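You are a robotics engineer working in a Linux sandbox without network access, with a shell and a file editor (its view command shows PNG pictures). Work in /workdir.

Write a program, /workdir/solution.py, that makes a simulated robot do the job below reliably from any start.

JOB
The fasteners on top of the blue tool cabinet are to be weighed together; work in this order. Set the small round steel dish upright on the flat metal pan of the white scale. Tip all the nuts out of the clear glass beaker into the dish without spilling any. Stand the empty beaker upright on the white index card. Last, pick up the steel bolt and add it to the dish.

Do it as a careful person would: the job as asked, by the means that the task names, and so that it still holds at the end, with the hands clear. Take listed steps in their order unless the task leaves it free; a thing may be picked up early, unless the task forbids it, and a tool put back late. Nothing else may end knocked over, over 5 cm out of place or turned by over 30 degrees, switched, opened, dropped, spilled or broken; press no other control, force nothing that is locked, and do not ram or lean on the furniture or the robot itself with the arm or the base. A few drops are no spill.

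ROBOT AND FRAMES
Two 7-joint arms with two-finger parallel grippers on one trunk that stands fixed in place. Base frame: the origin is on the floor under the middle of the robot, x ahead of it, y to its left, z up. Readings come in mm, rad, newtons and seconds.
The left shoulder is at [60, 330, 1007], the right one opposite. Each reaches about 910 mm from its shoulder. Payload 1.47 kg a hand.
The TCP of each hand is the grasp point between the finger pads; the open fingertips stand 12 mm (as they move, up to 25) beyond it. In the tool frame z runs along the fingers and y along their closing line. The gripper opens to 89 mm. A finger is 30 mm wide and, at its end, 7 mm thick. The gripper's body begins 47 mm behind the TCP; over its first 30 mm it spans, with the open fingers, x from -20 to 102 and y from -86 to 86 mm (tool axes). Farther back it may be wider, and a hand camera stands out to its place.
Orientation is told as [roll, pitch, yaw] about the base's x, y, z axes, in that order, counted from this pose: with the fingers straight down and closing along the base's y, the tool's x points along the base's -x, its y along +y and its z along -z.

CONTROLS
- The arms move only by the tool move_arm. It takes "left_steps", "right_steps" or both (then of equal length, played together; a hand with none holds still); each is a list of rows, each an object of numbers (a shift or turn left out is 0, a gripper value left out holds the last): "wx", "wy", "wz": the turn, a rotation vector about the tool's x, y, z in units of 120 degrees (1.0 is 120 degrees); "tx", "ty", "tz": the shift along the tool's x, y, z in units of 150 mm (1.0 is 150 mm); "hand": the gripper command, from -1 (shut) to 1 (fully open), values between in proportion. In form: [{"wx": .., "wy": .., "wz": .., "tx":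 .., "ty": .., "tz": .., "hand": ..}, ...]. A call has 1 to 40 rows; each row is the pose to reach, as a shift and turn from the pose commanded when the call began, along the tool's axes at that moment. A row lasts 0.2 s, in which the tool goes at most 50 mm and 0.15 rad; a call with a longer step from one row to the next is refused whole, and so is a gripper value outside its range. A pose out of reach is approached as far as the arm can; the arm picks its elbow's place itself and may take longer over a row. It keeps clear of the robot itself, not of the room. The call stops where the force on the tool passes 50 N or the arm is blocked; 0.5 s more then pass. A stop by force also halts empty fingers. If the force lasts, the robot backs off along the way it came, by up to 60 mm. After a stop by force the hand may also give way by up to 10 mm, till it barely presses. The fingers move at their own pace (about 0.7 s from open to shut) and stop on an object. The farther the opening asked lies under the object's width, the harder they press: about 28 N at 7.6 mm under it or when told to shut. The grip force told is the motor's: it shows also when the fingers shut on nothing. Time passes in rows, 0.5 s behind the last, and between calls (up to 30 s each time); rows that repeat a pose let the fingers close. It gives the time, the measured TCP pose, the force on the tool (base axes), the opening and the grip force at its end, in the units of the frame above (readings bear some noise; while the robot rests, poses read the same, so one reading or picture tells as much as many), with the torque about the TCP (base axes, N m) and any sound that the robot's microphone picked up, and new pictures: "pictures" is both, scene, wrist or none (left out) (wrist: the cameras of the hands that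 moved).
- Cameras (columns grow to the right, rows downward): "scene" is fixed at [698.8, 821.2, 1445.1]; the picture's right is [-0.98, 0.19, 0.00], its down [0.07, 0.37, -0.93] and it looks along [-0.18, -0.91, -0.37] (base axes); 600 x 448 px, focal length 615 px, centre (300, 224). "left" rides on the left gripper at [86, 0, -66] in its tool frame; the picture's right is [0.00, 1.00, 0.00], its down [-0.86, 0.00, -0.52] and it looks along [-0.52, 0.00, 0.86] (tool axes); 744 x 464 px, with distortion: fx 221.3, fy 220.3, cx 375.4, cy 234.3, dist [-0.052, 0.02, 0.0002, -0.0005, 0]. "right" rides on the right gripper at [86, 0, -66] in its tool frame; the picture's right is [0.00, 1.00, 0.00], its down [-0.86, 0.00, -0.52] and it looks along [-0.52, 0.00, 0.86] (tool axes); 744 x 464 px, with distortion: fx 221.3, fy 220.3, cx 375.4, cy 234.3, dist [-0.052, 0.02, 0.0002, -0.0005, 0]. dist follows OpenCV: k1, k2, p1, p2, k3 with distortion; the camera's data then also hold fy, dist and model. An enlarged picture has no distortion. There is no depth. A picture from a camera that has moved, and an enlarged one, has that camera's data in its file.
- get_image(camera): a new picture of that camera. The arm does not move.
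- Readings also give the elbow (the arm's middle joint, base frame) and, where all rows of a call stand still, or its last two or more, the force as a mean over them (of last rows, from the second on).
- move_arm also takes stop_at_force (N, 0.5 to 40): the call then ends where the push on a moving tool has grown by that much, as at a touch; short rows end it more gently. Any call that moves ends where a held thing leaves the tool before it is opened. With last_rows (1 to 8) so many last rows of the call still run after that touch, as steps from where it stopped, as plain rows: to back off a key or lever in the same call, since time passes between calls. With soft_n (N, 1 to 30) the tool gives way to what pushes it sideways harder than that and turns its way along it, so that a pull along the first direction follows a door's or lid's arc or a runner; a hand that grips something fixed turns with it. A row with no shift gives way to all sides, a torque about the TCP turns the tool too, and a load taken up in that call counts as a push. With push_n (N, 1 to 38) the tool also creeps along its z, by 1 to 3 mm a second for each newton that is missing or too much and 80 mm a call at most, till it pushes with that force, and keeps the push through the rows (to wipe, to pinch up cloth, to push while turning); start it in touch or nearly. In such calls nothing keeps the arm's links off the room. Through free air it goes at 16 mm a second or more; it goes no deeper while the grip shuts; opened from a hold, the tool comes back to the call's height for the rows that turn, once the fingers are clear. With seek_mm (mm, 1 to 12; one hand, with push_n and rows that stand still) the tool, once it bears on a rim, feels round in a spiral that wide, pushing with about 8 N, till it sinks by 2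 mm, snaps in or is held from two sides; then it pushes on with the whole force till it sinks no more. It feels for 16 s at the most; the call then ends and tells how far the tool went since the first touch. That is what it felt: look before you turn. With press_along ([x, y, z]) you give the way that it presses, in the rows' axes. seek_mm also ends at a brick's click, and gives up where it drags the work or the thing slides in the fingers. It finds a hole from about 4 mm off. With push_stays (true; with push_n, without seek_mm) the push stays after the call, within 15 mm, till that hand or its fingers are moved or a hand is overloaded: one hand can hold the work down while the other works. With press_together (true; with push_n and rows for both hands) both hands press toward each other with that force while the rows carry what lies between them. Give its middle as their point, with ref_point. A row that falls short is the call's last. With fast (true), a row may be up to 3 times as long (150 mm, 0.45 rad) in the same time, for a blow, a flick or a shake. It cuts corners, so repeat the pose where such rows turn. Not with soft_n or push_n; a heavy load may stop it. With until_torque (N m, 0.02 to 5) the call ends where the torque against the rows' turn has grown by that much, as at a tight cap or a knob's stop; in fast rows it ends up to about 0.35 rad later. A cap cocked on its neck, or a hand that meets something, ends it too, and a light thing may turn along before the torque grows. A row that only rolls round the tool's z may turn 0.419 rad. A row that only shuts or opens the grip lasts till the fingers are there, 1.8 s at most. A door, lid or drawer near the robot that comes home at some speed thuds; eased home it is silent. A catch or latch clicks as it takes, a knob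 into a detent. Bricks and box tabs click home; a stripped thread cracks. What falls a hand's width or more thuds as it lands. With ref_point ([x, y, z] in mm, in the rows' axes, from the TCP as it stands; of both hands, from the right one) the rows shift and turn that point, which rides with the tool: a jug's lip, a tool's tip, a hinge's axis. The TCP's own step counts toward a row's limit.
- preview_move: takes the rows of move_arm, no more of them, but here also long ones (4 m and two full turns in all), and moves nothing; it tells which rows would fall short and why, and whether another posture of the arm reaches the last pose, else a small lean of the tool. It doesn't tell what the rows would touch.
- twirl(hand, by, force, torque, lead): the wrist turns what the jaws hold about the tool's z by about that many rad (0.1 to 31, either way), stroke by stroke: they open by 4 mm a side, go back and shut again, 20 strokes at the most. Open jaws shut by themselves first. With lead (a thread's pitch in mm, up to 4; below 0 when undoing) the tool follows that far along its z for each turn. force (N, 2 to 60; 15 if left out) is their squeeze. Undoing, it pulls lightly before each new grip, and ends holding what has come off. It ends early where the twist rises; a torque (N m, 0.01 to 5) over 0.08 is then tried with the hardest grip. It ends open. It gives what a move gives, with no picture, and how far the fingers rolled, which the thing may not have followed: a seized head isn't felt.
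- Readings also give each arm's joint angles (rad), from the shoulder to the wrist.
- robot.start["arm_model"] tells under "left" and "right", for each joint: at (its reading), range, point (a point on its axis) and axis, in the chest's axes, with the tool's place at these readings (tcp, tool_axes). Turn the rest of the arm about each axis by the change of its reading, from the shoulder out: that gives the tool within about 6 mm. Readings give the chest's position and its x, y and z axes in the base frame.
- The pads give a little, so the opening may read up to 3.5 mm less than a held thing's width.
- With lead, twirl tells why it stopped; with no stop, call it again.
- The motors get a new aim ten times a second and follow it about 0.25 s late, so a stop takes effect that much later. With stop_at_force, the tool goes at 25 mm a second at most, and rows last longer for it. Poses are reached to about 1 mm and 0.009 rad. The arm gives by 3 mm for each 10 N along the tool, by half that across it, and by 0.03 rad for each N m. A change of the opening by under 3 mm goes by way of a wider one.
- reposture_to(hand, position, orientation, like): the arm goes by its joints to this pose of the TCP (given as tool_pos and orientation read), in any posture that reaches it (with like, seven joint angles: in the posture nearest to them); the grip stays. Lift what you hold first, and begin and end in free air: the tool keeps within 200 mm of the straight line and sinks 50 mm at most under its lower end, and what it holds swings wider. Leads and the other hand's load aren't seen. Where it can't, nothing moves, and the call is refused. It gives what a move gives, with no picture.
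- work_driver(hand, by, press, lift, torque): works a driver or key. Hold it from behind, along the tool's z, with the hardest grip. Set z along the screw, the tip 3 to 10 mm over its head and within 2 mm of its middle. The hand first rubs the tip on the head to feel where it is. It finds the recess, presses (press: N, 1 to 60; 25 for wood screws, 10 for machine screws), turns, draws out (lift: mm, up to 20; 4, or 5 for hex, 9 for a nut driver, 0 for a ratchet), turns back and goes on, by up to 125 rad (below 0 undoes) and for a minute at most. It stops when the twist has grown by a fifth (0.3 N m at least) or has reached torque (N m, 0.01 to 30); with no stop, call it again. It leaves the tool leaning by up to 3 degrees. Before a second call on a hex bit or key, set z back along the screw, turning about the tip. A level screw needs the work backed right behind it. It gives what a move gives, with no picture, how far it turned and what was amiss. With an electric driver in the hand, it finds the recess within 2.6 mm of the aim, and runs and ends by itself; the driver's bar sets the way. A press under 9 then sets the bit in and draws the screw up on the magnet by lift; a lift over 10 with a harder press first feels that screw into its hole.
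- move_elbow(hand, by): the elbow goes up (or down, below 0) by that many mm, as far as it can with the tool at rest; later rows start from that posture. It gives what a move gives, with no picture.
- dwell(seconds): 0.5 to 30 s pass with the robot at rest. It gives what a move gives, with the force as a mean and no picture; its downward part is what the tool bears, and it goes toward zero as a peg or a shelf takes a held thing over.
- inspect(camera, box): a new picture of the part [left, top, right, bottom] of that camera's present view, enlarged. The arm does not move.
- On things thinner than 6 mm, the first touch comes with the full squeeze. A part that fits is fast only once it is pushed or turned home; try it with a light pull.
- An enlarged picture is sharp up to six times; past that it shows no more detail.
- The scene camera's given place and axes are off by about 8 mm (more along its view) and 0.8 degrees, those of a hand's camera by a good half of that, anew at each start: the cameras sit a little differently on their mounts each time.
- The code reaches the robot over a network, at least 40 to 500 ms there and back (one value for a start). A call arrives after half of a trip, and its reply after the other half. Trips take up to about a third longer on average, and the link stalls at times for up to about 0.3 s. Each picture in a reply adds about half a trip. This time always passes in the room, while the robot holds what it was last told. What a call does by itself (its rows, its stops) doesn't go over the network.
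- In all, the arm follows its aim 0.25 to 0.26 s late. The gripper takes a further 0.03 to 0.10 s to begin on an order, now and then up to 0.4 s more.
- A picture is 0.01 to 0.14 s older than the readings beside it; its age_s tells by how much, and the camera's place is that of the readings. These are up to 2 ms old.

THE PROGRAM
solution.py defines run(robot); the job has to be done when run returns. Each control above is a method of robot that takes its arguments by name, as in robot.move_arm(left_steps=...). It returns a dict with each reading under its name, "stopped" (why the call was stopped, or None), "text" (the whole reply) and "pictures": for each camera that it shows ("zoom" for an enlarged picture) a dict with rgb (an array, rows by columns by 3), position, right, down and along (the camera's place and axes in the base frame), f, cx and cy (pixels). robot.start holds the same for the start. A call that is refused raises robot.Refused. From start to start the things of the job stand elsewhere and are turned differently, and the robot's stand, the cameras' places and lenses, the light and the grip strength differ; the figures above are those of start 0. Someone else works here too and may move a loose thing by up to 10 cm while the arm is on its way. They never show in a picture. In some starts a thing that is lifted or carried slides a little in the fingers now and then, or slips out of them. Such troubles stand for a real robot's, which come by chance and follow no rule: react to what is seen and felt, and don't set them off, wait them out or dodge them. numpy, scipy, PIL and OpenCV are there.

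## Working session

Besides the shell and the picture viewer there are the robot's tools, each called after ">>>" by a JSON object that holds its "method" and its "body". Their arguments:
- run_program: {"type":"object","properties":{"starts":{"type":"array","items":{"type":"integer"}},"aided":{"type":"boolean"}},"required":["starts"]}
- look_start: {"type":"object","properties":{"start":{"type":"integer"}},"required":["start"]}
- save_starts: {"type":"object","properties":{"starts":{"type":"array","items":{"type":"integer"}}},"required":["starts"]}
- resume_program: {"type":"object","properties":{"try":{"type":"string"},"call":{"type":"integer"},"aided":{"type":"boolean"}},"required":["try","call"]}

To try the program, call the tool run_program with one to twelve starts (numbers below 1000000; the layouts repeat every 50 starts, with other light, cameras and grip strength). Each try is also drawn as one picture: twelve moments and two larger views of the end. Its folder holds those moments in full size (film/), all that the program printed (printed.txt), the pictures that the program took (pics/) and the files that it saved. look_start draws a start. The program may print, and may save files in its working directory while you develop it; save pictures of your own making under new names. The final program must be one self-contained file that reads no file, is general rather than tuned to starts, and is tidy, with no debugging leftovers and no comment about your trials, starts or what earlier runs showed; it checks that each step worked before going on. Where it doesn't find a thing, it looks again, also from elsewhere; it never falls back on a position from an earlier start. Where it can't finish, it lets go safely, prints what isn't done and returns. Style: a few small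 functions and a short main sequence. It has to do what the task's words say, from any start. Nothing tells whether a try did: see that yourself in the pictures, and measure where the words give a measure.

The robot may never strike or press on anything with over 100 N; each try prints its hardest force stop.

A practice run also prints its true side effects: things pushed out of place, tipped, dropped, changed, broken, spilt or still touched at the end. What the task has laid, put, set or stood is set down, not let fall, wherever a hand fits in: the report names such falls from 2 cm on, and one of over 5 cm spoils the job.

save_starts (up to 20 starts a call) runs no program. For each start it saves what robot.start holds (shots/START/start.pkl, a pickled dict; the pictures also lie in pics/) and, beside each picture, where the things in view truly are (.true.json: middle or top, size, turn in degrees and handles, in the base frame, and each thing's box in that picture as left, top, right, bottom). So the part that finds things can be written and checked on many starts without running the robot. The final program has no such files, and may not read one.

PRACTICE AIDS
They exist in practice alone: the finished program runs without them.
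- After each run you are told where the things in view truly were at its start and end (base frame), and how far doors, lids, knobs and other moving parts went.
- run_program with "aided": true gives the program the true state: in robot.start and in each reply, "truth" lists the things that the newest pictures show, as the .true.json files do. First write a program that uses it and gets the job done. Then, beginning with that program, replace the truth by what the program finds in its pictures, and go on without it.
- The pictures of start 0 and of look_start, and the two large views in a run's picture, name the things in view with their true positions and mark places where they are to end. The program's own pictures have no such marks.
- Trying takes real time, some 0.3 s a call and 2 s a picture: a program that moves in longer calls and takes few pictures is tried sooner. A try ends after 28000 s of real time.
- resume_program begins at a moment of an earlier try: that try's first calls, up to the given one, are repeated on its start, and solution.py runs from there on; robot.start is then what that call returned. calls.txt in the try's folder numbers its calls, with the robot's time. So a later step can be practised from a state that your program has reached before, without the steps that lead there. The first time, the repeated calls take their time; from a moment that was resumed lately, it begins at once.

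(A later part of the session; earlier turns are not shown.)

```bash
cd /workdir && ls && cat dev/mk.sh && wc -l parts/* && cat parts/a_geometry.py parts/b_plan.py
```

```text
dev
final.py
old
parts
pics
runs
shots
solution.py
start0
cd /workdir
cat parts/a_geometry.py parts/b_plan.py parts/c_paths.py parts/d_vision.py parts/e_arm.py parts/f_job.py > final.py
if [ "$1" = final ]; then cp final.py solution.py; else cat final.py dev/g_log.py > solution.py; fi
python3 -m pyflakes final.py 2>/dev/null; python3 -c "import ast;ast.parse(open('solution.py').read())"; wc final.py; awk 'length>120' final.py
  109 parts/a_geometry.py
  160 parts/b_plan.py
  141 parts/c_paths.py
  326 parts/d_vision.py
  112 parts/e_arm.py
  232 parts/f_job.py
 1080 total
"""Weigh the fasteners: dish onto the scale, nuts into the dish, beaker onto the card, bolt into the dish.

Lengths are in mm, angles in degrees (joints in rad), poses are 4x4 matrices in the base frame.
"""
from collections import namedtuple
from functools import partial
from itertools import combinations

import cv2
import numpy as np
from scipy.optimize import least_squares
from scipy.spatial.transform import Rotation

HANDS = ("left", "right")
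X, Y, Z = np.eye(3)
RANDOM = np.random.default_rng(0)

# Sizes of the things. MAT is the height of the cabinet's top; the other heights count from a thing's foot.
CABINET, CABINET_LIP, MAT = (458, 674), 12, 960
SCALE, PAN, PAN_HEIGHT, PAN_TO_SCALE = (295, 270), (229, 268), 70, 32
DISH_RADIUS, DISH_HEIGHT, DISH_FLOOR, DISH_FLARE = 73, 42, 14, 15
BEAKER_RADIUS, BEAKER_HEIGHT = 35.5, 95
CARD = (127, 76)
BOLT_LENGTH, BOLT_HEIGHT = 58, 17
OPEN = 89


# ---------------------------------------------------------------- geometry

def shift(x=0.0, y=0.0, z=0.0):
    """Translation; like turn, it takes arrays and then gives a stack of poses."""
    offset = np.stack(np.broadcast_arrays(x, y, z), -1)
    pose = np.tile(np.eye(4), offset.shape[:-1] + (1, 1))
    pose[..., :3, 3] = offset
    return pose


def turn(axis, degrees):
    vector = np.radians(degrees)[..., None] * axis
    pose = np.tile(np.eye(4), vector.shape[:-1] + (1, 1))
    pose[..., :3, :3] = Rotation.from_rotvec(vector).as_matrix()
    return pose


def place_of(pose):
    return shift(*np.moveaxis(pose[..., :3, 3], -1, 0))


def carry(pose, points):
    return points @ np.swapaxes(pose[..., :3, :3], -1, -2) + pose[..., None, :3, 3]


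def heading(vector):
    return np.degrees(np.arctan2(vector[..., 1], vector[..., 0]))


def gap(a, b):
    """Shift and rotation vector, in base axes, that lead from pose a to pose b."""
    spin = Rotation.from_matrix(b[..., :3, :3] @ np.swapaxes(a[..., :3, :3], -1, -2))
    return b[..., :3, 3] - a[..., :3, 3], spin.as_rotvec()


def between(a, b, count):
    """count evenly spaced poses after a, the last one being b."""
    move, spin = gap(a, b)
    poses = []
    for part in np.arange(1, count + 1) / count:
        pose = turn(spin, np.degrees(part)) @ a
        pose[..., :3, 3] = a[..., :3, 3] + part * move
        poses.append(pose)
    return poses


def grid(xs, ys, zs):
    return np.stack(np.meshgrid(xs, ys, zs, indexing="ij"), -1).reshape(-1, 3).astype(float)


def box_distance(points, pose, size):
    """Signed distance to a box that stands on pose."""
    local = (points - pose[:3, 3]) @ pose[:3, :3] - Z * size[2] / 2
    outside = np.abs(local) - np.divide(size, 2)
    return np.linalg.norm(np.maximum(outside, 0), axis=-1) + np.minimum(outside.max(-1), 0)


def cylinder_distance(points, pose, radius, height):
    local = points - pose[:3, 3]
    side, top = np.hypot(local[..., 0], local[..., 1]) - radius, local[..., 2] - height
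    return np.hypot(np.maximum(side, 0), np.maximum(top, 0)) + np.minimum(np.maximum(side, top), 0)


def distance(a, b):
    return np.linalg.norm(gap(a, b)[0], axis=-1)


def raised(pose, height):
    """pose, moved straight up or down to that height."""
    return shift(z=height - pose[..., 2, 3]) @ pose


FINGERS_DOWN = turn(Y, 180)


class Trouble(Exception):
    """A move or a look did not turn out as it should."""


class Lost(Exception):
    """A thing is not to be seen from anywhere."""


# ---------------------------------------------------------------- planning

class Chain:
    """Kinematics of one arm, for many postures at once."""

    def __init__(self, start, hand):
        model = start["arm_model"][hand]
        self.zero, self.axes = np.array(model["at"]), np.array(model["axis"])
        self.low, self.high = np.array(model["range"]).T
        self.points = np.array(model["point"]) + start["chest position"]
        self.tool = shift(*np.add(model["tcp"], start["chest position"]))
        self.tool[:3, :3] = np.transpose(model["tool_axes"])
        self.shoulder = self.points[0]
        self.sense = np.sign(self.axes[0, 2])

    def forward(self, joints):
        pose, points, axes = np.tile(np.eye(4), (len(joints), 1, 1)), [], []
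        for j in range(7):
            points.append(carry(pose, self.points[j:j + 1])[:, 0])
            axes.append(pose[:, :3, :3] @ self.axes[j])
            swing = turn(self.axes[j], np.degrees(joints[:, j] - self.zero[j]))
            swing[:, :3, 3] = self.points[j] - swing[:, :3, :3] @ self.points[j]
            pose = pose @ swing
        return pose @ self.tool, np.stack(points, 1), np.stack(axes, 1)

    def follow(self, joints, goal, rounds=2):
        """The smallest joint motion towards goal; also the miss in mm and the joints' places."""
        for remaining in range(rounds, -1, -1):
            tool, points, axes = self.forward(joints)
            move, spin = gap(tool, goal)
            miss = np.hstack([move, 200 * spin])
            if not remaining:
                return joints, np.linalg.norm(miss, axis=1), points
            slope = np.concatenate([np.cross(axes, tool[:, None, :3, 3] - points), 200 * axes], 2)
            step = (slope @ np.linalg.solve(slope.swapaxes(1, 2) @ slope + 60 * np.eye(6), miss[..., None]))[..., 0]
            joints = joints + step / np.maximum(1, np.abs(step).max(1, keepdims=True) / 0.5)

    def bearing(self, pose):
        return heading(pose[..., :3, 3] - self.shoulder)

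    def posture(self, goal, swivel):
        """An elbow-up posture for goal, with the elbow swung aside by about swivel."""
        wrist = (goal @ shift(z=-WRIST_BEHIND))[:, :3, 3]
        joints = np.tile([0, -0.2, 0, 1.2, 0, 1.0, 0], (len(goal), 1))
        joints[:, 0] = self.sense * np.radians(heading(wrist - self.shoulder)) + np.radians(swivel)
        joints[:, 2] = -np.radians(swivel)
        tool = self.forward(joints)[0]
        joints[:, 6] = self.sense * (gap(tool, goal)[1] * tool[:, :3, 2]).sum(1)
        joints = self.follow(joints, goal, 9)[0]
        joints[:, ::2] = (joints[:, ::2] + np.pi) % (2 * np.pi) - np.pi
        return joints


WRIST_BEHIND, LINK_RADIUS, ARM_LENGTH = 247, 48, 649


def fingertip(width):
    """How far the fingertips stand beyond the TCP."""
    return 12 + 13 * np.sqrt(1 - min(width / OPEN, 1) ** 2)


def finger_points(width):
    sides = np.array([-1, 1])
    return grid((-15, 15), sides * (width / 2 + 8), fingertip(width) - np.array([0, 30]))


def hand_points(width):
    """Points on the outline of the knuckles, the gripper's body and what is mounted on it."""
    sides = np.array([-1, 1])
    return np.vstack([
        grid((-14, 14), sides * (width / 2 + 24), [fingertip(width) - 42]),
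        grid((-10, 10), sides * (width / 2 + 42), (-50, -75)),
        grid((-24, 24), (-48, -16, 16, 48), [-47]),
        grid((-36, 0, 36), (-57, 0, 57), (-85, -120, -150)),
        grid([-58], (-22, 22), (-78, -118)),
        grid((75, 104), (-14, 14), (-62, -95))])


def link_points(tool, joints):
    """Centres of balls that fill the arm from the elbow to the flange."""
    elbow, wrist = joints[:, 3], joints[:, 5]
    flange, knee = (tool @ shift(z=-175))[:, :3, 3], (tool @ shift(z=-WRIST_BEHIND))[:, :3, 3]
    forearm = [elbow + part * (wrist - elbow) for part in (0, 0.25, 0.5, 0.75, 1)]
    return np.stack(forearm + [(wrist + knee) / 2, knee, flange], 1)


def room_distance(points, world):
    """Distance to the mat, the wall behind, the box on that wall and what stands beside the cabinet."""
    x, y, z = np.moveaxis((points - world["cabinet"][:3, 3]) @ world["cabinet"][:3, :3], -1, 0)
    depth, width = np.divide(CABINET, 2)
    return np.minimum.reduce([
        z, depth + 10 - x,
        np.maximum.reduce([80 - x, 380 - z, np.abs(y) - 190]),
        np.maximum.reduce([width + 70 - np.abs(y), z - 130, -120 - x])])


def things_distance(points, world, ignore):
    local = (points - world["cabinet"][:3, 3]) @ world["cabinet"][:3, :3]
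    to_lip = np.min(np.divide(CABINET, 2) - 9 - np.abs(local[..., :2]), -1)
    distances = [np.maximum(to_lip, local[..., 2] - CABINET_LIP)]
    shapes = {
        "pan": lambda pose: box_distance(points, pose @ shift(PAN_TO_SCALE, 0, -PAN_HEIGHT), (*SCALE, PAN_HEIGHT)),
        "dish": lambda pose: cylinder_distance(points, pose, DISH_RADIUS + 2, DISH_HEIGHT),
        "beaker": lambda pose: cylinder_distance(points, pose, BEAKER_RADIUS + 3, BEAKER_HEIGHT),
        "bolt": lambda pose: box_distance(points, pose, (BOLT_LENGTH, 20, BOLT_HEIGHT))}
    distances += [shape(world[name]) for name, shape in shapes.items() if name in world and name not in ignore]
    return np.minimum.reduce(distances)


def clearance(tool, joints, world, width, ignore):
    """The least distance of fingers, hand and arm from all but the ignored things."""
    hand, links = carry(tool, hand_points(width)), link_points(tool, joints)
    return np.minimum.reduce([
        things_distance(carry(tool, finger_points(width)), world, ignore).min(1) + 10,
        np.minimum(room_distance(hand, world), things_distance(hand, world, ignore)).min(1),
        np.minimum(room_distance(links, world), things_distance(links, world, ignore)).min(1) - LINK_RADIUS - 5])


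Leg = namedtuple("Leg", "goals width ignore cost", defaults=((), 0))


def judge(chain, joints, legs, world, came_from=None):
    """Cost and safety of each candidate path; came_from is a posture that is left by the joints."""
    tool, margins, cost = chain.forward(joints)[0], [], sum(leg.cost for leg in legs)
    for part in np.linspace(0.15, 0.85, 5) if came_from is not None else ():
        passing, points, _ = chain.forward(came_from + part * (joints - came_from))
        margins.append([clearance(passing, points, world, OPEN, ()) - 25] + [np.full(len(joints), 99)] * 3)
    for goals, width, ignore, _ in legs:
        for goal in goals:
            goal = np.broadcast_to(goal, tool.shape)
            move, spin = gap(tool, goal)
            steps = np.median(np.maximum(np.linalg.norm(move, axis=1) / 60, np.linalg.norm(spin, axis=1) / 0.2))
            for tool in between(tool, goal, int(steps) + 1):
                before = joints
                joints, miss, points = chain.follow(joints, tool)
                cost = cost + np.abs(joints - before).sum(1)
                stretch = np.linalg.norm(points[:, 5] - chain.shoulder, axis=1)
                margins.append([
                    clearance(tool, points, world, width, ignore),
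                    np.minimum(joints - chain.low, chain.high - joints).min(1) * 60,
                    np.minimum(ARM_LENGTH - stretch, stretch - 210) / 2,
                    10 - miss])
    shortfall = np.maximum(np.array([[25], [25], [20], [9]]) - margins, 0) ** 2
    return cost + (shortfall.max(0) / 15 + shortfall.sum(0) / 60).sum(0), np.min(margins, (0, 1)) > 4


def search(price, bounds, seeds=(), count=480):
    """Evolve the parameters within bounds that price likes best: (cost, parameters), or None if none is safe."""
    low, high = np.array(bounds, float).T
    params = np.vstack([RANDOM.uniform(low, high, (count, len(low))), *seeds])
    for spread in (0.1, 0.06, 0.03, None):
        cost, safe = price(*params.T)
        order = np.argsort(cost + 1000 * ~safe)
        if spread is None:
            return (cost[order[0]], params[order[0]]) if safe[order[0]] else None
        best = params[order[:12]]
        noise = RANDOM.normal(0, spread, (count // 24, *best.shape)) * (high - low)
        params = np.vstack([best, *np.clip(best + noise, low, high)])
```

```bash
cd /workdir && cat parts/c_paths.py parts/d_vision.py
```

```text
# ---------------------------------------------------------------- grasps and routes
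# A grasp gives the tool's pose in the thing's own frame (the "hold"). A route gives the legs
# along which a held thing goes on. The last arguments of both are left to the search.

BACK_OFF = shift(z=-90)
CARRY_HEIGHT, FREE_HEIGHT, POUR_TILTS = MAT + 130, MAT + 220, (0, 25, 45, 75, 90, 103, 118)


def dish_grasp(facing, around, slant, side):
    """Pinch the flared wall, one finger inside and just over the floor."""
    wall = turn(Z, facing + 180 + around) @ shift(DISH_RADIUS - 1, 0, DISH_HEIGHT) @ turn(Y, DISH_FLARE)
    lean = turn(Z, np.copysign(90, side)) @ turn(Y, slant) @ FINGERS_DOWN
    depth = -carry(lean, finger_points(0))[..., 2].min(-1)
    return wall @ shift(z=depth - (DISH_HEIGHT - DISH_FLOOR - 3)) @ lean, np.maximum(slant - 20, 0) * 0.3


def beaker_grasp(facing, around, slope):
    """Clasp the upper half from the side, the hand sloping down with its camera on top."""
    return turn(Z, facing + around) @ shift(-5, 0, BEAKER_HEIGHT - 33) @ turn(Y, 90 + slope) @ turn(Z, 180), 0


def bolt_grasp(_, side, slant, lean):
    """Pinch the shank with the lowest part of the fingertips, just over the mat."""
    tips = shift(8 * np.clip(slant / 15, -1, 1), 0, -fingertip(10))
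    hold = turn(Z, 180.0 * (side > 0)) @ turn(X, lean) @ turn(Y, slant) @ FINGERS_DOWN @ tips
    lowest = carry(hold, finger_points(20))[..., 2].min(-1)
    return shift(z=1 - lowest) @ hold, (slant / 10) ** 2 + (lean / 4) ** 2


def carried(tool, hold):
    """The tool's pose straight above, with the held thing at the height at which it is carried."""
    return raised(tool @ np.linalg.inv(hold), CARRY_HEIGHT) @ hold


def upright(spot, hold, aim):
    """The tool's pose with the held thing upright on spot and the closing line across the heading aim."""
    return place_of(spot) @ turn(Z, aim + 90 - heading(hold[..., :3, 1])) @ hold


def route_to_pan(chain, world, hold, aim, short):
    spot = place_of(world["pan"]) @ turn(Z, chain.bearing(world["pan"])) @ shift(-short)
    final = upright(spot, hold, chain.bearing(spot) + aim)
    return [Leg([carried(final, hold), final, final @ BACK_OFF], 34, ["dish"], short * 0.3)]


def pour_pose(dish, hold, tilt, aim, twist):
    """The tool's pose with the beaker's lip low over the dish.

    aim is the heading of the fingers; twist is the angle between them and the way the beaker tips.
    """
    rise = BEAKER_HEIGHT * np.cos(np.radians(tilt)) * (1 if tilt < 90 else 0.15)
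    beaker = shift(-25, 0, DISH_HEIGHT + 15 + rise) @ turn(Y, tilt) @ shift(-BEAKER_RADIUS, 0, -BEAKER_HEIGHT)
    tool = beaker @ turn(Z, twist - heading(hold[..., :3, 2])) @ hold
    return dish @ turn(Z, aim - heading(tool[..., :3, 2])) @ tool


def route_to_pour(chain, world, hold, side, first_twist, last_twist, aim):
    parts = np.interp(POUR_TILTS, (90, POUR_TILTS[-1]), (0, 1))
    twists = [np.copysign(first_twist + part * (last_twist - first_twist), side) for part in parts]
    poses = [pour_pose(world["dish"], hold, tilt, chain.bearing(world["dish"]) + aim, twist)
             for tilt, twist in zip(POUR_TILTS, twists)]
    return [Leg(poses + poses[-2::-1], 75, ["beaker"])]


def route_to_card(chain, world, hold, aim):
    """By way of a place short of the card, from where the camera sees all of it."""
    aim = aim + chain.bearing(world["card"])
    final = upright(world["card"], hold, aim + 180)
    short = upright(place_of(world["card"]) @ turn(Z, aim) @ shift(-120), hold, aim + 180)
    return [Leg([carried(short, hold), carried(final, hold), final, final @ BACK_OFF], OPEN, ["beaker"])]


def route_into_dish(chain, world, hold, aim, tip):
    floor = world["dish"] @ shift(z=DISH_FLOOR + 25 * np.sin(np.radians(tip)))
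    final = floor @ turn(Z, chain.bearing(floor)) @ turn(Y, -tip) @ upright(np.eye(4), hold, aim)
    over = shift(z=65) @ final
    return [Leg([over], 20, ["bolt"], (tip / 7) ** 2), Leg([final, over], 20, ["bolt", "dish", "pan"])]


def staging(chain, hover):
    """A pose in free air, between the shoulder and hover, where the arm can change its posture."""
    out = (hover[..., :3, 3] - chain.shoulder)[..., :2]
    pull = out * np.minimum(520 / np.linalg.norm(out, axis=-1, keepdims=True) - 1, 0)
    return shift(*np.moveaxis(pull, -1, 0)) @ raised(hover, FREE_HEIGHT)


def view_pose(target, aim, slope, roll, away):
    """The fingers point at target, so that the hand's camera sees it just beyond them."""
    return place_of(target) @ turn(Z, aim) @ turn(Y, 90 + slope) @ turn(Z, 180 + roll) @ shift(z=-away)


Choice = namedtuple("Choice", "make bounds")
TO_PAN = Choice(route_to_pan, ((-180, 180), (0, 25)))
TO_POUR = Choice(route_to_pour, ((-1, 1), (25, 80), (25, 80), (-70, 70)))
TO_CARD = Choice(route_to_card, ((-110, 110),))
INTO_DISH = Choice(route_into_dish, ((-180, 180), (0, 35)))

Handling = namedtuple("Handling", "opening held grasp")
HANDLING = {
    "dish": Handling(34, (1.5, 14), Choice(dish_grasp, ((-120, 120), (0, 50), (-1, 1)))),
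    "beaker": Handling(OPEN, (62, 80), Choice(beaker_grasp, ((-110, 110), (20, 30)))),
    "bolt": Handling(28, (6, 22), Choice(bolt_grasp, ((-1, 1), (-35, 45), (-25, 25))))}

Plan = namedtuple("Plan", "cost posture hold variants")


def plan_pick(chain, joints, world, name, routes):
    """The best way to take the thing such that the routes can follow, or None."""
    handling, thing = HANDLING[name], world[name]
    choices = [handling.grasp, *routes]

    def path(swivel, *params):
        variants = dict(zip(choices, np.split(params, np.cumsum([len(choice.bounds) for choice in choices]))))
        hold, cost = handling.grasp.make(chain.bearing(thing), *variants[handling.grasp])
        grasp = thing @ hold
        stage = staging(chain, grasp @ BACK_OFF)
        legs = [Leg([stage, grasp @ BACK_OFF], handling.opening, (), cost),
                Leg([grasp, carried(grasp, hold)], handling.opening, [name])]
        for route in routes:
            legs += route.make(chain, world, hold, *variants[route])
        return chain.posture(stage, swivel), legs, hold, variants

    bounds = [(-50, 50)] + [bound for choice in choices for bound in choice.bounds]
    found = search(lambda *params: judge(chain, *path(*params)[:2], world, joints), bounds)
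    if found:
        posture, _, hold, variants = path(*found[1][:, None])
        return Plan(found[0], posture, hold[0], {route: variants[route][:, 0] for route in routes})


def plan_view(chain, joints, world, target, wish):
    """A reachable posture for a look at target, as near as may be to the wished (aim, slope, roll, away)."""
    def path(swivel, aim, slope, roll, away):
        pose = view_pose(target, chain.bearing(target) + aim, slope, roll, away)
        off = np.array([aim, 2 * slope, roll, away / 3]).T - np.multiply(wish, (1, 2, 1, 1 / 3))
        return chain.posture(pose, swivel), [Leg([pose], OPEN, (), (off ** 2).sum(1) / 20 + np.abs(swivel) / 10)]

    bounds = [(-40, 40), (-70, 70), (30, 85), (-90, 90), (200, 450)]
    found = search(lambda *params: judge(chain, *path(*params), world, joints), bounds, [(0, *wish)], 120)
    return path(*found[1][:, None])[0] if found else None


# ---------------------------------------------------------------- pictures

CAMERA_SPREAD, FAINT_EDGE = (3, 3, 5, 0.4, 0.4, 0.4), 0.012


def sample(image, pixels):
    """The image's values at pixels; zero outside it."""
    flat = np.nan_to_num(pixels, nan=-9).astype(np.float32).reshape(-1, pixels.shape[-2], 2)
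    return cv2.remap(image, flat, None, cv2.INTER_LINEAR).reshape(pixels.shape[:-1] + image.shape[2:])


def blur(image, sigma):
    return cv2.GaussianBlur(image, (0, 0), sigma)


def nudge(values):
    """The pose of a shift and a rotation vector in degrees."""
    return shift(*np.moveaxis(values[..., :3], -1, 0)) @ turn(values[..., 3:], 1.0)


def gripper_hulls(width):
    """Convex pieces, in tool axes, of what a hand's camera sees of its own gripper."""
    tip, hulls = fingertip(width), [grid((-24, 32), (-52, 52), (-47, -60))]
    for side in (-1, 1):
        hulls.append(grid((-16, 16), side * (width / 2 + np.array([0, 9])), (tip - 2, tip - 42)))
        hulls.append(np.vstack([grid((-17, 17), side * (width / 2 + np.array([0, 25])), (tip - 37, tip - 56)),
                                grid((-17, 17), side * np.array([15, 60]), [-72])]))
    return hulls


class Picture:
    """An undistorted picture from a hand's camera, whose told pose is off by the hand's correction.

    free marks what is not hidden; edges holds the doubled direction of the edges, whatever their contrast.
    """

    def __init__(self, data, correction, hidden):
        self.rgb, self.focal, self.centre = data["rgb"], data["f"], np.array([data["cx"], data["cy"]])
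        axes = Rotation.from_matrix(np.transpose([data["right"], data["down"], data["along"]]))
        self.told, self.correction = shift(*data["position"]) @ turn(axes.as_rotvec(True), 1.0), correction
        self.free = np.ones(self.rgb.shape[:2], np.float32)
        self.free = self.without(hidden)
        gray = blur(self.rgb.mean(2, dtype=np.float32), 0.7) + 15
        dx, dy = (cv2.Sobel(gray, -1, *order, scale=1 / 8) for order in ((1, 0), (0, 1)))
        energy = blur(dx * dx + dy * dy, 1)
        energy += 2 * np.median(energy) + (FAINT_EDGE * blur(gray, 3)) ** 2
        self.edges = blur(np.dstack([dx * dx - dy * dy, 2 * dx * dy]), 1) / energy[..., None]

    @property
    def pose(self):
        return self.told @ self.correction

    def project(self, points):
        local = carry(np.linalg.inv(self.pose), points)
        return self.centre + self.focal * local[..., :2] / np.where(local[..., 2:] > 5, local[..., 2:], np.nan)

    def without(self, hulls):
        """The free part of the picture, less the silhouettes of the convex hulls."""
        free = self.free.copy()
        for pixels in map(self.project, hulls):
            pixels = np.clip(pixels[np.isfinite(pixels[:, 0])], -9999, 9999).astype(np.int32)
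            if len(pixels):
                cv2.fillConvexPoly(free, cv2.convexHull(pixels), 0)
                cv2.polylines(free, [cv2.convexHull(pixels)], True, 0, 5)
        return free


def matched_rays(pictures):
    """For each two pictures, the rays to the features that both show."""
    sift, features = cv2.SIFT_create(1500, contrastThreshold=0.01, enable_precise_upscale=True), []
    for picture in pictures:
        spots, looks = sift.detectAndCompute(picture.rgb, np.uint8(picture.free))
        if len(spots) > 10:
            rays = (np.array([spot.pt for spot in spots]) - picture.centre) / picture.focal
            features.append((picture, np.c_[rays, np.ones(len(rays))], np.sqrt(looks / looks.sum(1, keepdims=True))))
    for (a, rays_a, looks_a), (b, rays_b, looks_b) in combinations(features, 2):
        sure = [best for best, second in cv2.BFMatcher().knnMatch(looks_a, looks_b, 2)
                if best.distance < 0.75 * second.distance]
        if sure and distance(a.told, b.told) > 40:
            yield a, b, rays_a[[match.queryIdx for match in sure]], rays_b[[match.trainIdx for match in sure]]


def ray_misses(a, b, rays_a, rays_b):
    """By how many pixels the matched rays of two pictures miss each other."""
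    relative = np.linalg.inv(a.pose) @ b.pose
    essential = np.cross(relative[:3, 3], relative[:3, :3].T).T
    lines_a, lines_b = rays_b @ essential.T, rays_a @ essential
    slopes = np.hstack([lines_a[:, :2] / a.focal, lines_b[:, :2] / b.focal])
    return (rays_a * lines_a).sum(1) / np.linalg.norm(slopes, axis=1)


def calibrate(pictures, corrections):
    """Set the cameras' corrections such that the rays to matched features meet."""
    def misses(values, pairs):
        for correction, change in zip(corrections, nudge(values.reshape(-1, 6) * CAMERA_SPREAD)):
            correction[:] = change
        return np.concatenate([0.3 * values] + [ray_misses(*pair) for pair in pairs])

    matches, values = list(matched_rays(pictures)), np.zeros(6 * len(corrections))
    for limit in (12, 2, 1):
        near = [np.abs(ray_misses(*pair)) < limit for pair in matches]
        pairs = [(a, b, rays_a[keep], rays_b[keep]) for (a, b, rays_a, rays_b), keep in zip(matches, near)]
        values = least_squares(misses, values, args=(pairs,), loss="soft_l1", f_scale=0.3).x
        misses(values, [])


# ---------------------------------------------------------------- outlines
# An outline is a pair of point sets: points on a thing's edges, and the same a little farther along them.

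def ring(radius, height, count):
    angles = np.arange(count) * 360 / count
    return np.stack([turn(Z, angles + ahead)[:, :3, 0] * radius + Z * height for ahead in (0, 1)])


def line(start, end, count):
    parts = np.linspace(0.08, 0.92, count)[:, None]
    return np.stack([start + (parts + ahead) * np.subtract(end, start) for ahead in (0, 0.005)])


def rectangle(middle, size, count):
    corners = np.array([(-1, -1, 0), (1, -1, 0), (1, 1, 0), (-1, 1, 0)]) * (*size, 0) / 2 + middle
    return np.hstack([line(corners[k - 1], corners[k], count) for k in range(4)])


OUTLINES = {
    "cabinet": np.hstack([rectangle((0, 0, 10), CABINET, 25), rectangle((0, 0, 12), np.subtract(CABINET, 18), 25)]),
    "pan": np.hstack([rectangle((0, 0, -2), PAN, 12), rectangle((150, -40, -15), (31, 110), 3),
                      line((177, -129, -17), (177, 129, -17), 12)]),
    "dish": np.hstack([ring(74.7, 41.5, 56), ring(63.5, 12, 28)]),
    "beaker": np.hstack([ring(34.4, 94, 48), ring(33.1, -1, 24)]),
    "card": rectangle((0, 0, 2), CARD, 12),
    "bolt": np.hstack([line((-24, side, 9), (24, side, 9), 10) for side in (-5, 5)]),
    "nut": np.hstack([ring(4.5, 11, 14), ring(9.3, 11, 14)])}


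def agreement(pictures, outline, poses, slack=0.3):
    """For each pose, how well the outline lies on the pictures' edges, give or take slack pixels; 1 at best."""
    total = seen = 0
    for picture in pictures:
        pixels, ahead = (picture.project(carry(poses, points)) for points in outline)
        x, y = np.moveaxis(np.nan_to_num(ahead - pixels, nan=1), -1, 0)
        edges, free = sample(blur(picture.edges, slack), pixels), sample(picture.free, pixels)
        across = (edges[..., 0] * (y * y - x * x) - edges[..., 1] * 2 * x * y) / (x * x + y * y + 1e-9)
        total, seen = total + (free * across).mean(-1), seen + free.mean(-1)
    return total / np.maximum(seen, 0.6 * len(pictures) ** 0.7)


def settle(pictures, outline, pose, spread, count=200):
    """The score and pose of the outline's best fit near pose; spread tells how far it may be shifted and turned."""
    values = RANDOM.normal(size=(5 * count, 6))
    for slack in (3, 2, 1.5, 1, 1, 1):
        scores = agreement(pictures, outline, pose @ nudge(values * spread), slack) - 0.002 * (values ** 2).sum(1)
        best = values[np.argsort(-scores)[:count // 10]]
        values = RANDOM.multivariate_normal(best.mean(0), 1.5 * np.cov(best.T), count)
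    pose = pose @ nudge(best.mean(0) * spread)
    return agreement(pictures, outline, pose[None])[0], pose


# ---------------------------------------------------------------- patches
# A patch is a rectangle that stands out from its border in a view from straight above.

def inside(points, pose, size):
    return (np.abs((points - pose[:3, 3]) @ pose[:3, :2]) < np.divide(size, 2)).all(-1)


def lattice(centre, reach, step):
    """A square of level points round the place of centre."""
    steps = np.arange(-(reach // step), reach // step + 1) * step
    return grid(steps, steps, [0]).reshape(len(steps), -1, 3) + centre[:3, 3]


def top_view(pictures, points, patch, hulls, wanted):
    """The pictures' joint verdict, from -1 to 1, on whether each wanted point belongs to the patch."""
    total = seen = np.zeros(points.shape[:2], np.float32)
    for picture in pictures:
        pixels = picture.project(points)
        free = (sample(picture.without(hulls), pixels) > 0.99) & wanted
        if free.any():
            light = np.log(sample(picture.rgb, pixels) + np.float32(15))
            total, seen = total + free * np.clip(patch.verdict(light, free), -1, 1), seen + free
    return np.where(seen > 0, total / np.maximum(seen, 1), np.float32(patch.unseen))


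def mat_not_rim(light, free):
    colour = light[..., 2] - light[..., 0]
    blue = np.clip((colour - np.median(colour[free]) - 0.1) / 0.2, 0, 1)
    dark = np.clip((np.percentile(light[free], 70) - 0.6 - light.mean(-1)) / 0.3, 0, 1)
    return (1 - blue) * dark - blue


def lighter_than_mat(by):
    """Goes by the red channel, in which the cabinet's blue rim is as dark as the mat."""
    return lambda light, free: (light[..., 0] - np.percentile(light[..., 0][free], 20) - by) / 0.2


Patch = namedtuple("Patch", "size border height step verdict unseen")
PATCHES = {
    "cabinet": Patch(np.subtract(CABINET, 20), 10, CABINET_LIP, 6, mat_not_rim, 0),
    "pan": Patch((290, 262), 20, 50, 5, lighter_than_mat(0.5), 0),
    "card": Patch(CARD, 8, 2, 3, lighter_than_mat(0.8), 0),
    "bolt": Patch((BOLT_LENGTH, 11), 7, 12, 2, lighter_than_mat(0.45), -0.6)}


def best_patch(field, points, patch, yaws):
    """The score and pose of the rectangle that best holds the field's high values, with low ones along its border."""
    step = points[1, 0, 0] - points[0, 0, 0]
    local, best = lattice(np.eye(4), np.hypot(*patch.size) / 2 + 1.5 * patch.border, step), (-1, None)
    for yaw in yaws:
        beyond = (np.abs(local @ turn(Z, yaw)[:3, :2]) - np.divide(patch.size, 2)).max(-1)
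        core, wide = (np.clip(0.5 - (beyond - margin) / step, 0, 1) for margin in (0, patch.border))
        kernel = (core / core.sum() - (wide - core) / (wide - core).sum()) / 2
        scores = cv2.filter2D(field, -1, kernel, borderType=cv2.BORDER_CONSTANT)
        peak = np.unravel_index(scores.argmax(), scores.shape)
        if scores[peak] > best[0]:
            best = scores[peak], shift(*points[peak]) @ turn(Z, yaw)
    return best


def find_patch(patch, pictures, near, reach, hulls=(), cabinet=None):
    """The score and pose of the patch on the level of near, sought coarsely and then finely."""
    radius = np.hypot(*patch.size) / 2 + patch.border
    yaw_step, pose = np.degrees(2 * patch.step / radius), near @ shift(z=patch.height)
    for step, yaws in ((patch.step, np.arange(-90, 90, yaw_step)), (patch.step / 2, np.linspace(-1, 1, 9) * yaw_step)):
        points = lattice(pose, reach + radius, step)
        wanted = cabinet is None or inside(points, cabinet, np.subtract(CABINET, 22))
        field = top_view(pictures, points, patch, hulls, wanted)
        score, pose = best_patch(field, points, patch, heading(pose[:3, 0]) + yaws)
        reach = 10 * patch.step
    return score, pose @ shift(z=-patch.height)


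# ---------------------------------------------------------------- finding the things

def hull(name, pose):
    """Points whose convex hull holds the thing."""
    if name in ("dish", "beaker"):
        radius, height = (DISH_RADIUS + 4, DISH_HEIGHT) if name == "dish" else (BEAKER_RADIUS + 3, BEAKER_HEIGHT)
        return carry(pose, np.vstack([ring(radius, 0, 16)[0], ring(radius, height, 16)[0]]))
    size, middle = {"pan": ((*SCALE, PAN_HEIGHT), (PAN_TO_SCALE, 0, -PAN_HEIGHT / 2)), "card": ((*CARD, 2), Z)}[name]
    return carry(pose, grid(*np.outer(np.add(size, (6, 6, 0)), (-0.5, 0.5))) + middle)


def hulls_of(world, *names):
    return [hull(name, world[name]) for name in names if name in world]


def first(pair):
    return pair[0]


def sweep(pictures, outline, poses, slack):
    """The score and the one of many poses at which the outline fits best."""
    scores = np.concatenate([agreement(pictures, outline, part, slack) for part in np.array_split(poses, 4)])
    return scores.max(), poses[scores.argmax()]


def disc(radius, step):
    """Level shifts that fill a circle."""
    spots = lattice(np.eye(4), radius, step).reshape(-1, 3)
    return shift(*spots[np.linalg.norm(spots, axis=1) <= radius].T)


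def seek_cabinet(pictures, world, near, reach):
    score, pose = find_patch(PATCHES["cabinet"], pictures, near, reach)
    pose = pose @ turn(Z, 180.0 * (pose[:2, 0] @ pose[:2, 3] < 0))
    return score, settle(pictures, OUTLINES["cabinet"], pose, (4, 4, 0, 0, 0, 0.5))[1]


def seek_pan(pictures, world, near, reach):
    body = find_patch(PATCHES["pan"], pictures, raised(near, MAT), reach, (), world["cabinet"])[1]
    poses = [body @ turn(Z, yaw) @ shift(-PAN_TO_SCALE, 0, PAN_HEIGHT) for yaw in (0, 90, 180, 270)]
    return max((settle(pictures, OUTLINES["pan"], pose, (10, 10, 0, 0, 0, 1.5), 100) for pose in poses), key=first)


def seek_round(name, pictures, world, near, reach):
    """A round thing that stands upright on the mat or the pan."""
    spots = lattice(raised(near, MAT), reach, 2 + reach / 130).reshape(-1, 3)
    spots = spots[inside(spots, world["cabinet"], np.subtract(CABINET, 60))]
    spots[inside(spots, world["pan"], PAN), 2] += PAN_HEIGHT
    pose = sweep(pictures, OUTLINES[name][:, ::2], shift(*spots.T), 1.5)[1]
    return settle(pictures, OUTLINES[name], pose, (2, 2, 0, 0, 0, 0), 100)


def seek_card(pictures, world, near, reach):
    patch = find_patch(PATCHES["card"], pictures, near, reach, hulls_of(world, "pan", "dish"), world["cabinet"])[1]
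    poses = [patch, world["card"]] if "card" in world else [patch]
    return max((settle(pictures, OUTLINES["card"], pose, (2, 2, 0, 0, 0, 1.5), 100) for pose in poses), key=first)


def seek_bolt(pictures, world, near, reach):
    hulls = hulls_of(world, "pan", "dish", "beaker", "card")
    return find_patch(PATCHES["bolt"], pictures, raised(near, MAT), reach, hulls, world["cabinet"])


# For each thing the way to seek it, and the least score that counts as a find.
SEEKERS = {"cabinet": (seek_cabinet, 0.3), "pan": (seek_pan, 0.6), "dish": (partial(seek_round, "dish"), 0.5),
           "beaker": (partial(seek_round, "beaker"), 0.36), "card": (seek_card, 0.55), "bolt": (seek_bolt, 0.4)}


def find(name, pictures, world, near, reach):
    """Seek the thing within reach of near and enter its pose in world; tells whether it was found."""
    seek, least = SEEKERS[name]
    score, pose = seek(pictures, world, near, reach)
    if score > least:
        world[name] = pose
    return score > least


def see_hold(picture, name, tool, hold):
    """The hold in which the picture shows the thing between the fingers; the given one if it shows none."""
    spread = {"dish": (5, 3, 5, 3, 7, 3), "beaker": (4, 1, 4, 1, 7, 1)}[name]
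    score, seeming = settle([picture], carry(np.linalg.inv(hold), OUTLINES[name]), tool, spread, 600)
    return hold @ np.linalg.inv(seeming) @ tool if score > 0.5 else hold


def shows_nut(picture, beaker):
    """Whether a nut lies on the bottom of the beaker."""
    return sweep([picture], OUTLINES["nut"], beaker @ disc(26, 1), 0.5)[0] > 0.56


def shows_bolt(pictures, dish):
    """Whether the bolt lies in the dish."""
    poses = (disc(39, 1.5)[:, None] @ turn(Z, np.arange(0, 180, 6))).reshape(-1, 4, 4)
    fits = np.linalg.norm(carry(poses, np.outer((-24, 24), X)), axis=-1).max(1) < 46
    return sweep(pictures, OUTLINES["bolt"], dish @ shift(z=DISH_FLOOR + 2) @ poses[fits], 1)[0] > 0.62
```

```bash
cd /workdir && cat parts/e_arm.py parts/f_job.py
```

```text
# ---------------------------------------------------------------- the arms

PARKED = np.array([[-0.75, -0.85, 0, 2.1, 0, 1.6, 0]])
ROW_TIME, TOUCH = 0.2, 3


class Arm:
    """One arm with its camera. load names the held thing, trail the poses by which it has been carried."""

    def __init__(self, robot, hand, readings):
        self.robot, self.hand, self.readings = robot, hand, readings
        self.chain, self.correction = Chain(robot.start, hand), np.eye(4)
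        self.load = self.hold = self.variants = self.trail = None

    @property
    def pose(self):
        pose = shift(*self.readings[self.hand + "_tool_pos"])
        pose[:3, :3] = Rotation.from_euler("xyz", self.readings[self.hand + "_orientation"]).as_matrix()
        return pose @ FINGERS_DOWN

    @property
    def joints(self):
        return np.array([self.readings[self.hand + "_joint angles"]])

    @property
    def width(self):
        return self.readings[self.hand + "_gripper_width"]

    def call(self, control, **arguments):
        """Run a control and check the load; tells whether the move ended at the touch that was asked for."""
        reply = control(**arguments)
        self.readings.update(reply)
        stopped = reply["stopped"] or ""
        if self.load:
            least, most = HANDLING[self.load].held
            if "left the tool" in stopped or not least < self.width < most:
                lost, self.load = self.load, None
                raise Trouble(f"the {lost} is not between the fingers")
        if stopped and "as much as was asked" not in stopped:
            raise Trouble(stopped)
        return bool(stopped)

    def move(self, *goals, speed=100, spin=30, width=None, feel=False):
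        """Go through goals at speed mm/s and spin deg/s; with feel, end at a touch and tell whether there was one."""
        poses = [self.pose]
        for goal in goals:
            way, angle = np.linalg.norm(gap(poses[-1], goal), axis=1)
            poses += between(poses[-1], goal, int(max(way / speed, np.degrees(angle) / spin) / ROW_TIME) + 1)
        grip = {} if width is None else {"hand": 2 * width / OPEN - 1}
        guard = {"stop_at_force": TOUCH} if feel else {}
        for row in range(1, len(poses), 40):
            steps = np.linalg.inv(poses[row - 1]) @ np.array(poses[row:row + 40])
            values = np.hstack([steps[:, :3, 3] / 150, Rotation.from_matrix(steps[:, :3, :3]).as_rotvec(True) / 120])
            rows = [dict(zip(("tx", "ty", "tz", "wx", "wy", "wz"), step), **grip) for step in values.tolist()]
            if self.call(self.robot.move_arm, **{self.hand + "_steps": rows}, **guard):
                return True
        way, angle = np.linalg.norm(gap(self.pose, poses[-1]), axis=1)
        if way > 9 or angle > 0.06:
            raise Trouble(f"the {self.hand} hand fell short of its goal")
        return False

    def grip(self, width, load=None):
        self.load = load
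        self.call(self.robot.move_arm, **{self.hand + "_steps": [{"hand": 2 * width / OPEN - 1}]})

    def rise(self):
        """Bring the hand straight up from among the things, then back into free air."""
        if self.pose[2, 3] < FREE_HEIGHT - 20:
            above = raised(self.pose, max(self.pose[2, 3], FREE_HEIGHT - 50))
            self.move(above, staging(self.chain, above), speed=150)

    def take_posture(self, joints, halvings=2):
        """Go by the joints; where that is refused, try it in shorter stretches."""
        if np.abs(joints - self.joints).max() < 0.1:
            return
        pose = self.chain.forward(joints)[0][0]
        angles = Rotation.from_matrix((pose @ FINGERS_DOWN)[:3, :3]).as_euler("xyz")
        try:
            self.call(self.robot.reposture_to, hand=self.hand, position=pose[:3, 3].tolist(),
                      orientation=angles.tolist(), like=joints[0].tolist())
        except self.robot.Refused:
            if not halvings:
                raise
            for goal in ((self.joints + joints) / 2, joints):
                self.take_posture(goal, halvings - 1)

    def look(self):
        """The camera's whole view, taken as an enlargement since that has no distortion."""
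        rows, columns = self.robot.start["pictures"][self.hand]["rgb"].shape[:2]
        data = self.robot.inspect(camera=self.hand, box=[0, 0, columns, rows])["pictures"]["zoom"]
        return Picture(data, self.correction, [carry(self.pose, hull) for hull in gripper_hulls(self.width)])

    def review_hold(self):
        """Look how the load has shifted in the fingers; gives the picture."""
        picture = self.look()
        self.hold = see_hold(picture, self.load, self.pose, self.hold)
        return picture

    def route(self, world, choice):
        """The poses of a planned route, for the things' present places and the present hold."""
        legs = choice.make(self.chain, world, self.hold, *self.variants[choice])
        if not judge(self.chain, self.joints, legs, world)[1][0]:
            raise Trouble(f"no clear way on with the {self.load} in hand")
        return [goal for leg in legs for goal in leg.goals]

    def carry_along(self, world, choice):
        """Take the load to the beginning of a route."""
        goal = self.route(world, choice)[0]
        self.move(goal)
        self.trail.append(goal)


# ---------------------------------------------------------------- keeping track

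THINGS, ROUNDS, CHECK_REACH = ("pan", "dish", "beaker", "card", "bolt"), 12, 130
SURVEY_VIEWS = [(-30, 60, -45, 330), (0, 45, 0, 330), (30, 60, 45, 370), (0, 75, 0, 260)]


class Cell:
    """The robot's arms and what is known of the things: world maps a name to the pose of its foot."""

    def __init__(self, robot):
        readings = dict(robot.start)
        self.arms = [Arm(robot, hand, readings) for hand in HANDS]
        self.world = {}
        self.calibrated = self.poured = self.bolt_added = False

    def holder(self, name):
        return next((arm for arm in self.arms if arm.load == name), None)

    def rests(self, name, base, within):
        """Whether the thing has been seen on base, no farther than within from its middle."""
        known = name in self.world and base in self.world and not self.holder(name)
        return known and distance(self.world[name], self.world[base]) < within

    def bring(self, arm, posture):
        """Park the other arm, then give this one the posture."""
        for each in sorted(self.arms, key=lambda each: each is arm):
            each.rise()
            each.take_posture(posture if each is arm else PARKED)

    def check(self, name, picture):
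        """Find a thing round its last known place; tells how far from there it is."""
        before = self.world[name]
        if not find(name, [picture], self.world, before, CHECK_REACH):
            raise Trouble(f"the {name} is not to be seen where it should be")
        return distance(before, self.world[name])


def find_cabinet(cell):
    """Look from where the hands are, or else from farther back; gives the pictures."""
    pictures = []
    for again in range(3):
        for arm in cell.arms:
            if again:
                arm.move(shift(-25, 0, 15) @ arm.pose @ turn(Y, 12))
            pictures.append(arm.look())
        if find("cabinet", pictures, cell.world, shift(400, 0, MAT), 500):
            return pictures
    raise Lost("the cabinet was not found")


def views(cell, target):
    """Pictures of target by both hands, from several sides."""
    for arm in cell.arms:
        for wish in SURVEY_VIEWS:
            posture = plan_view(arm.chain, arm.joints, cell.world, target, wish)
            if posture is not None:
                cell.bring(arm, posture)
                yield arm.look()


def sighted(cell, name, pictures):
    """Whether the pictures account for the thing; a bolt that is not on the mat may be in the dish."""
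    if name == "bolt" and cell.bolt_added or find(name, pictures, cell.world, cell.world["cabinet"], 330):
        return True
    if name == "bolt" and cell.poured:
        cell.bolt_added = shows_bolt(pictures, cell.world["dish"])
    return name == "bolt" and cell.bolt_added


def survey(cell):
    """Find all the things on the cabinet, adding views from elsewhere while one is missing."""
    world = cell.world
    pictures = [] if "cabinet" in world else find_cabinet(cell)
    for side in (0, 150, -150):
        pictures += views(cell, world["cabinet"] @ shift(-40, side))
        if not cell.calibrated:
            calibrate(pictures, [arm.correction for arm in cell.arms])
            cell.calibrated = find("cabinet", pictures, world, world["cabinet"], 30)
        missing = next((name for name in THINGS if not sighted(cell, name, pictures)), None)
        if not missing:
            return
    world.pop(missing, None)
    raise Lost(f"the {missing} was not found")


# ---------------------------------------------------------------- picking up and setting down

def approach(cell, arm, name, hold):
    """Close in on the thing stage by stage, looking each time that it is still in its place."""
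    arm.move(cell.world[name] @ hold @ BACK_OFF, speed=150, width=HANDLING[name].opening)
    for away, allowed in ((55, 15), (28, 10), (8, 8)):
        if cell.check(name, arm.look()) > allowed:
            raise Trouble(f"the {name} is no longer where it was")
        if arm.move(cell.world[name] @ hold @ shift(z=-away), speed=75 if away > 50 else 25, feel=away < 50):
            raise Trouble(f"the fingers met something on their way to the {name}")
    if name != "bolt":
        arm.move(cell.world[name] @ hold, speed=15, feel=True)
        if cell.check(name, arm.look()) > 12:
            raise Trouble(f"the {name} is not between the open fingers")
    elif arm.move(shift(z=-5) @ cell.world[name] @ hold, speed=10, feel=True):
        arm.move(shift(z=1) @ arm.pose)


def pick_up(cell, name, *routes):
    """Take the thing with the hand that is best placed for it and for the routes; gives that arm."""
    for arm in cell.arms:
        arm.rise()
    plans = {arm: plan for arm in cell.arms if (plan := plan_pick(arm.chain, arm.joints, cell.world, name, routes))}
    if not plans:
        raise Trouble(f"no hand has a clear way to the {name}")
    arm = min(plans, key=lambda arm: plans[arm].cost)
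    _, posture, arm.hold, arm.variants = plans[arm]
    cell.bring(arm, posture)
    approach(cell, arm, name, arm.hold)
    arm.trail = [carried(arm.pose, arm.hold)]
    arm.grip(0, name)
    arm.move(arm.trail[0], speed=70)
    return arm


def set_down(cell, arm, over, final, out):
    """Lower the load until it bears on something, let go, and draw the hand back."""
    name = arm.load
    arm.move(over, shift(z=30) @ final, speed=60)
    if not arm.move(shift(z=-20) @ final, speed=12, feel=True):
        raise Trouble(f"the {name} met no support")
    cell.world[name] = place_of(final @ np.linalg.inv(arm.hold))
    arm.grip(HANDLING[name].opening)
    arm.move(out, speed=75)


def free_hands(cell):
    """Put what is held back where it was taken from, and bring both hands into free air."""
    for arm in cell.arms:
        if arm.load:
            final = cell.world[arm.load] @ arm.hold
            arm.move(raised(arm.pose, max(arm.pose[2, 3], arm.trail[-1][2, 3])))
            while arm.trail[1:]:
                arm.move(arm.trail[-1])
                arm.trail.pop()
            set_down(cell, arm, carried(final, arm.hold), final, shift(z=60) @ final)
        arm.rise()


# ---------------------------------------------------------------- the job

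def set_dish_on_scale(cell):
    arm = pick_up(cell, "dish", TO_PAN)
    arm.carry_along(cell.world, TO_PAN)
    arm.review_hold()
    set_down(cell, arm, *arm.route(cell.world, TO_PAN))
    cell.check("dish", arm.look())


def pour_nuts(cell):
    arm = pick_up(cell, "beaker", TO_POUR, TO_CARD)
    arm.review_hold()
    arm.carry_along(cell.world, TO_POUR)
    for stages in (slice(1, 3), slice(3, 4)):
        arm.move(*arm.route(cell.world, TO_POUR)[stages])
        moved = cell.check("dish", arm.review_hold())
    if moved > 10 or set_dish_on_scale in steps_left(cell):
        raise Trouble("the dish is no longer where it was")
    poses = arm.route(cell.world, TO_POUR)
    for pose, spin in zip(poses[3:7], (30, 15, 4, 10)):
        arm.move(pose, spin=spin)
    nut_seen = True
    for way_back in (poses[7:-2], poses[-2:-1]):
        arm.move(*way_back)
        nut_seen &= shows_nut(arm.review_hold(), arm.pose @ np.linalg.inv(arm.hold))
    arm.move(poses[-1])
    cell.poured = not nut_seen


def stand_beaker_on_card(cell):
    arm = cell.holder("beaker") or pick_up(cell, "beaker", TO_CARD)
    arm.carry_along(cell.world, TO_CARD)
    cell.check("card", arm.review_hold())
    set_down(cell, arm, *arm.route(cell.world, TO_CARD)[1:])
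    picture = arm.look()
    cell.check("beaker", picture)
    cell.check("card", picture)


def add_bolt(cell):
    arm = pick_up(cell, "bolt", INTO_DISH)
    arm.carry_along(cell.world, INTO_DISH)
    cell.check("dish", arm.look())
    set_down(cell, arm, *arm.route(cell.world, INTO_DISH))
    cell.bolt_added = shows_bolt([arm.look()], cell.world["dish"])


def steps_left(cell):
    done = {set_dish_on_scale: cell.rests("dish", "pan", 45),
            pour_nuts: cell.poured,
            stand_beaker_on_card: cell.rests("beaker", "card", 15),
            add_bolt: cell.bolt_added}
    return [step for step in done if not done[step]]


def work_round(cell):
    """Look everything over and take the steps that are left; tells whether there were none."""
    free_hands(cell)
    survey(cell)
    steps = steps_left(cell)
    for step in steps:
        step(cell)
        if step in steps_left(cell):
            raise Trouble(f"{step.__name__} has not had its effect")
    return not steps


def run(robot):
    cell = Cell(robot)
    for _ in range(ROUNDS):
        try:
            if work_round(cell):
                break
        except (Trouble, robot.Refused) as trouble:
            print("Looking again:", trouble)
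        except Lost as lost:
            print("Giving up:", lost)
            break
    try:
        free_hands(cell)
        cell.bring(None, PARKED)
    except (Trouble, robot.Refused) as trouble:
        print("The hands are not cleared away:", trouble)
    for step in steps_left(cell):
        print("Not done:", step.__name__.replace("_", " "))
```

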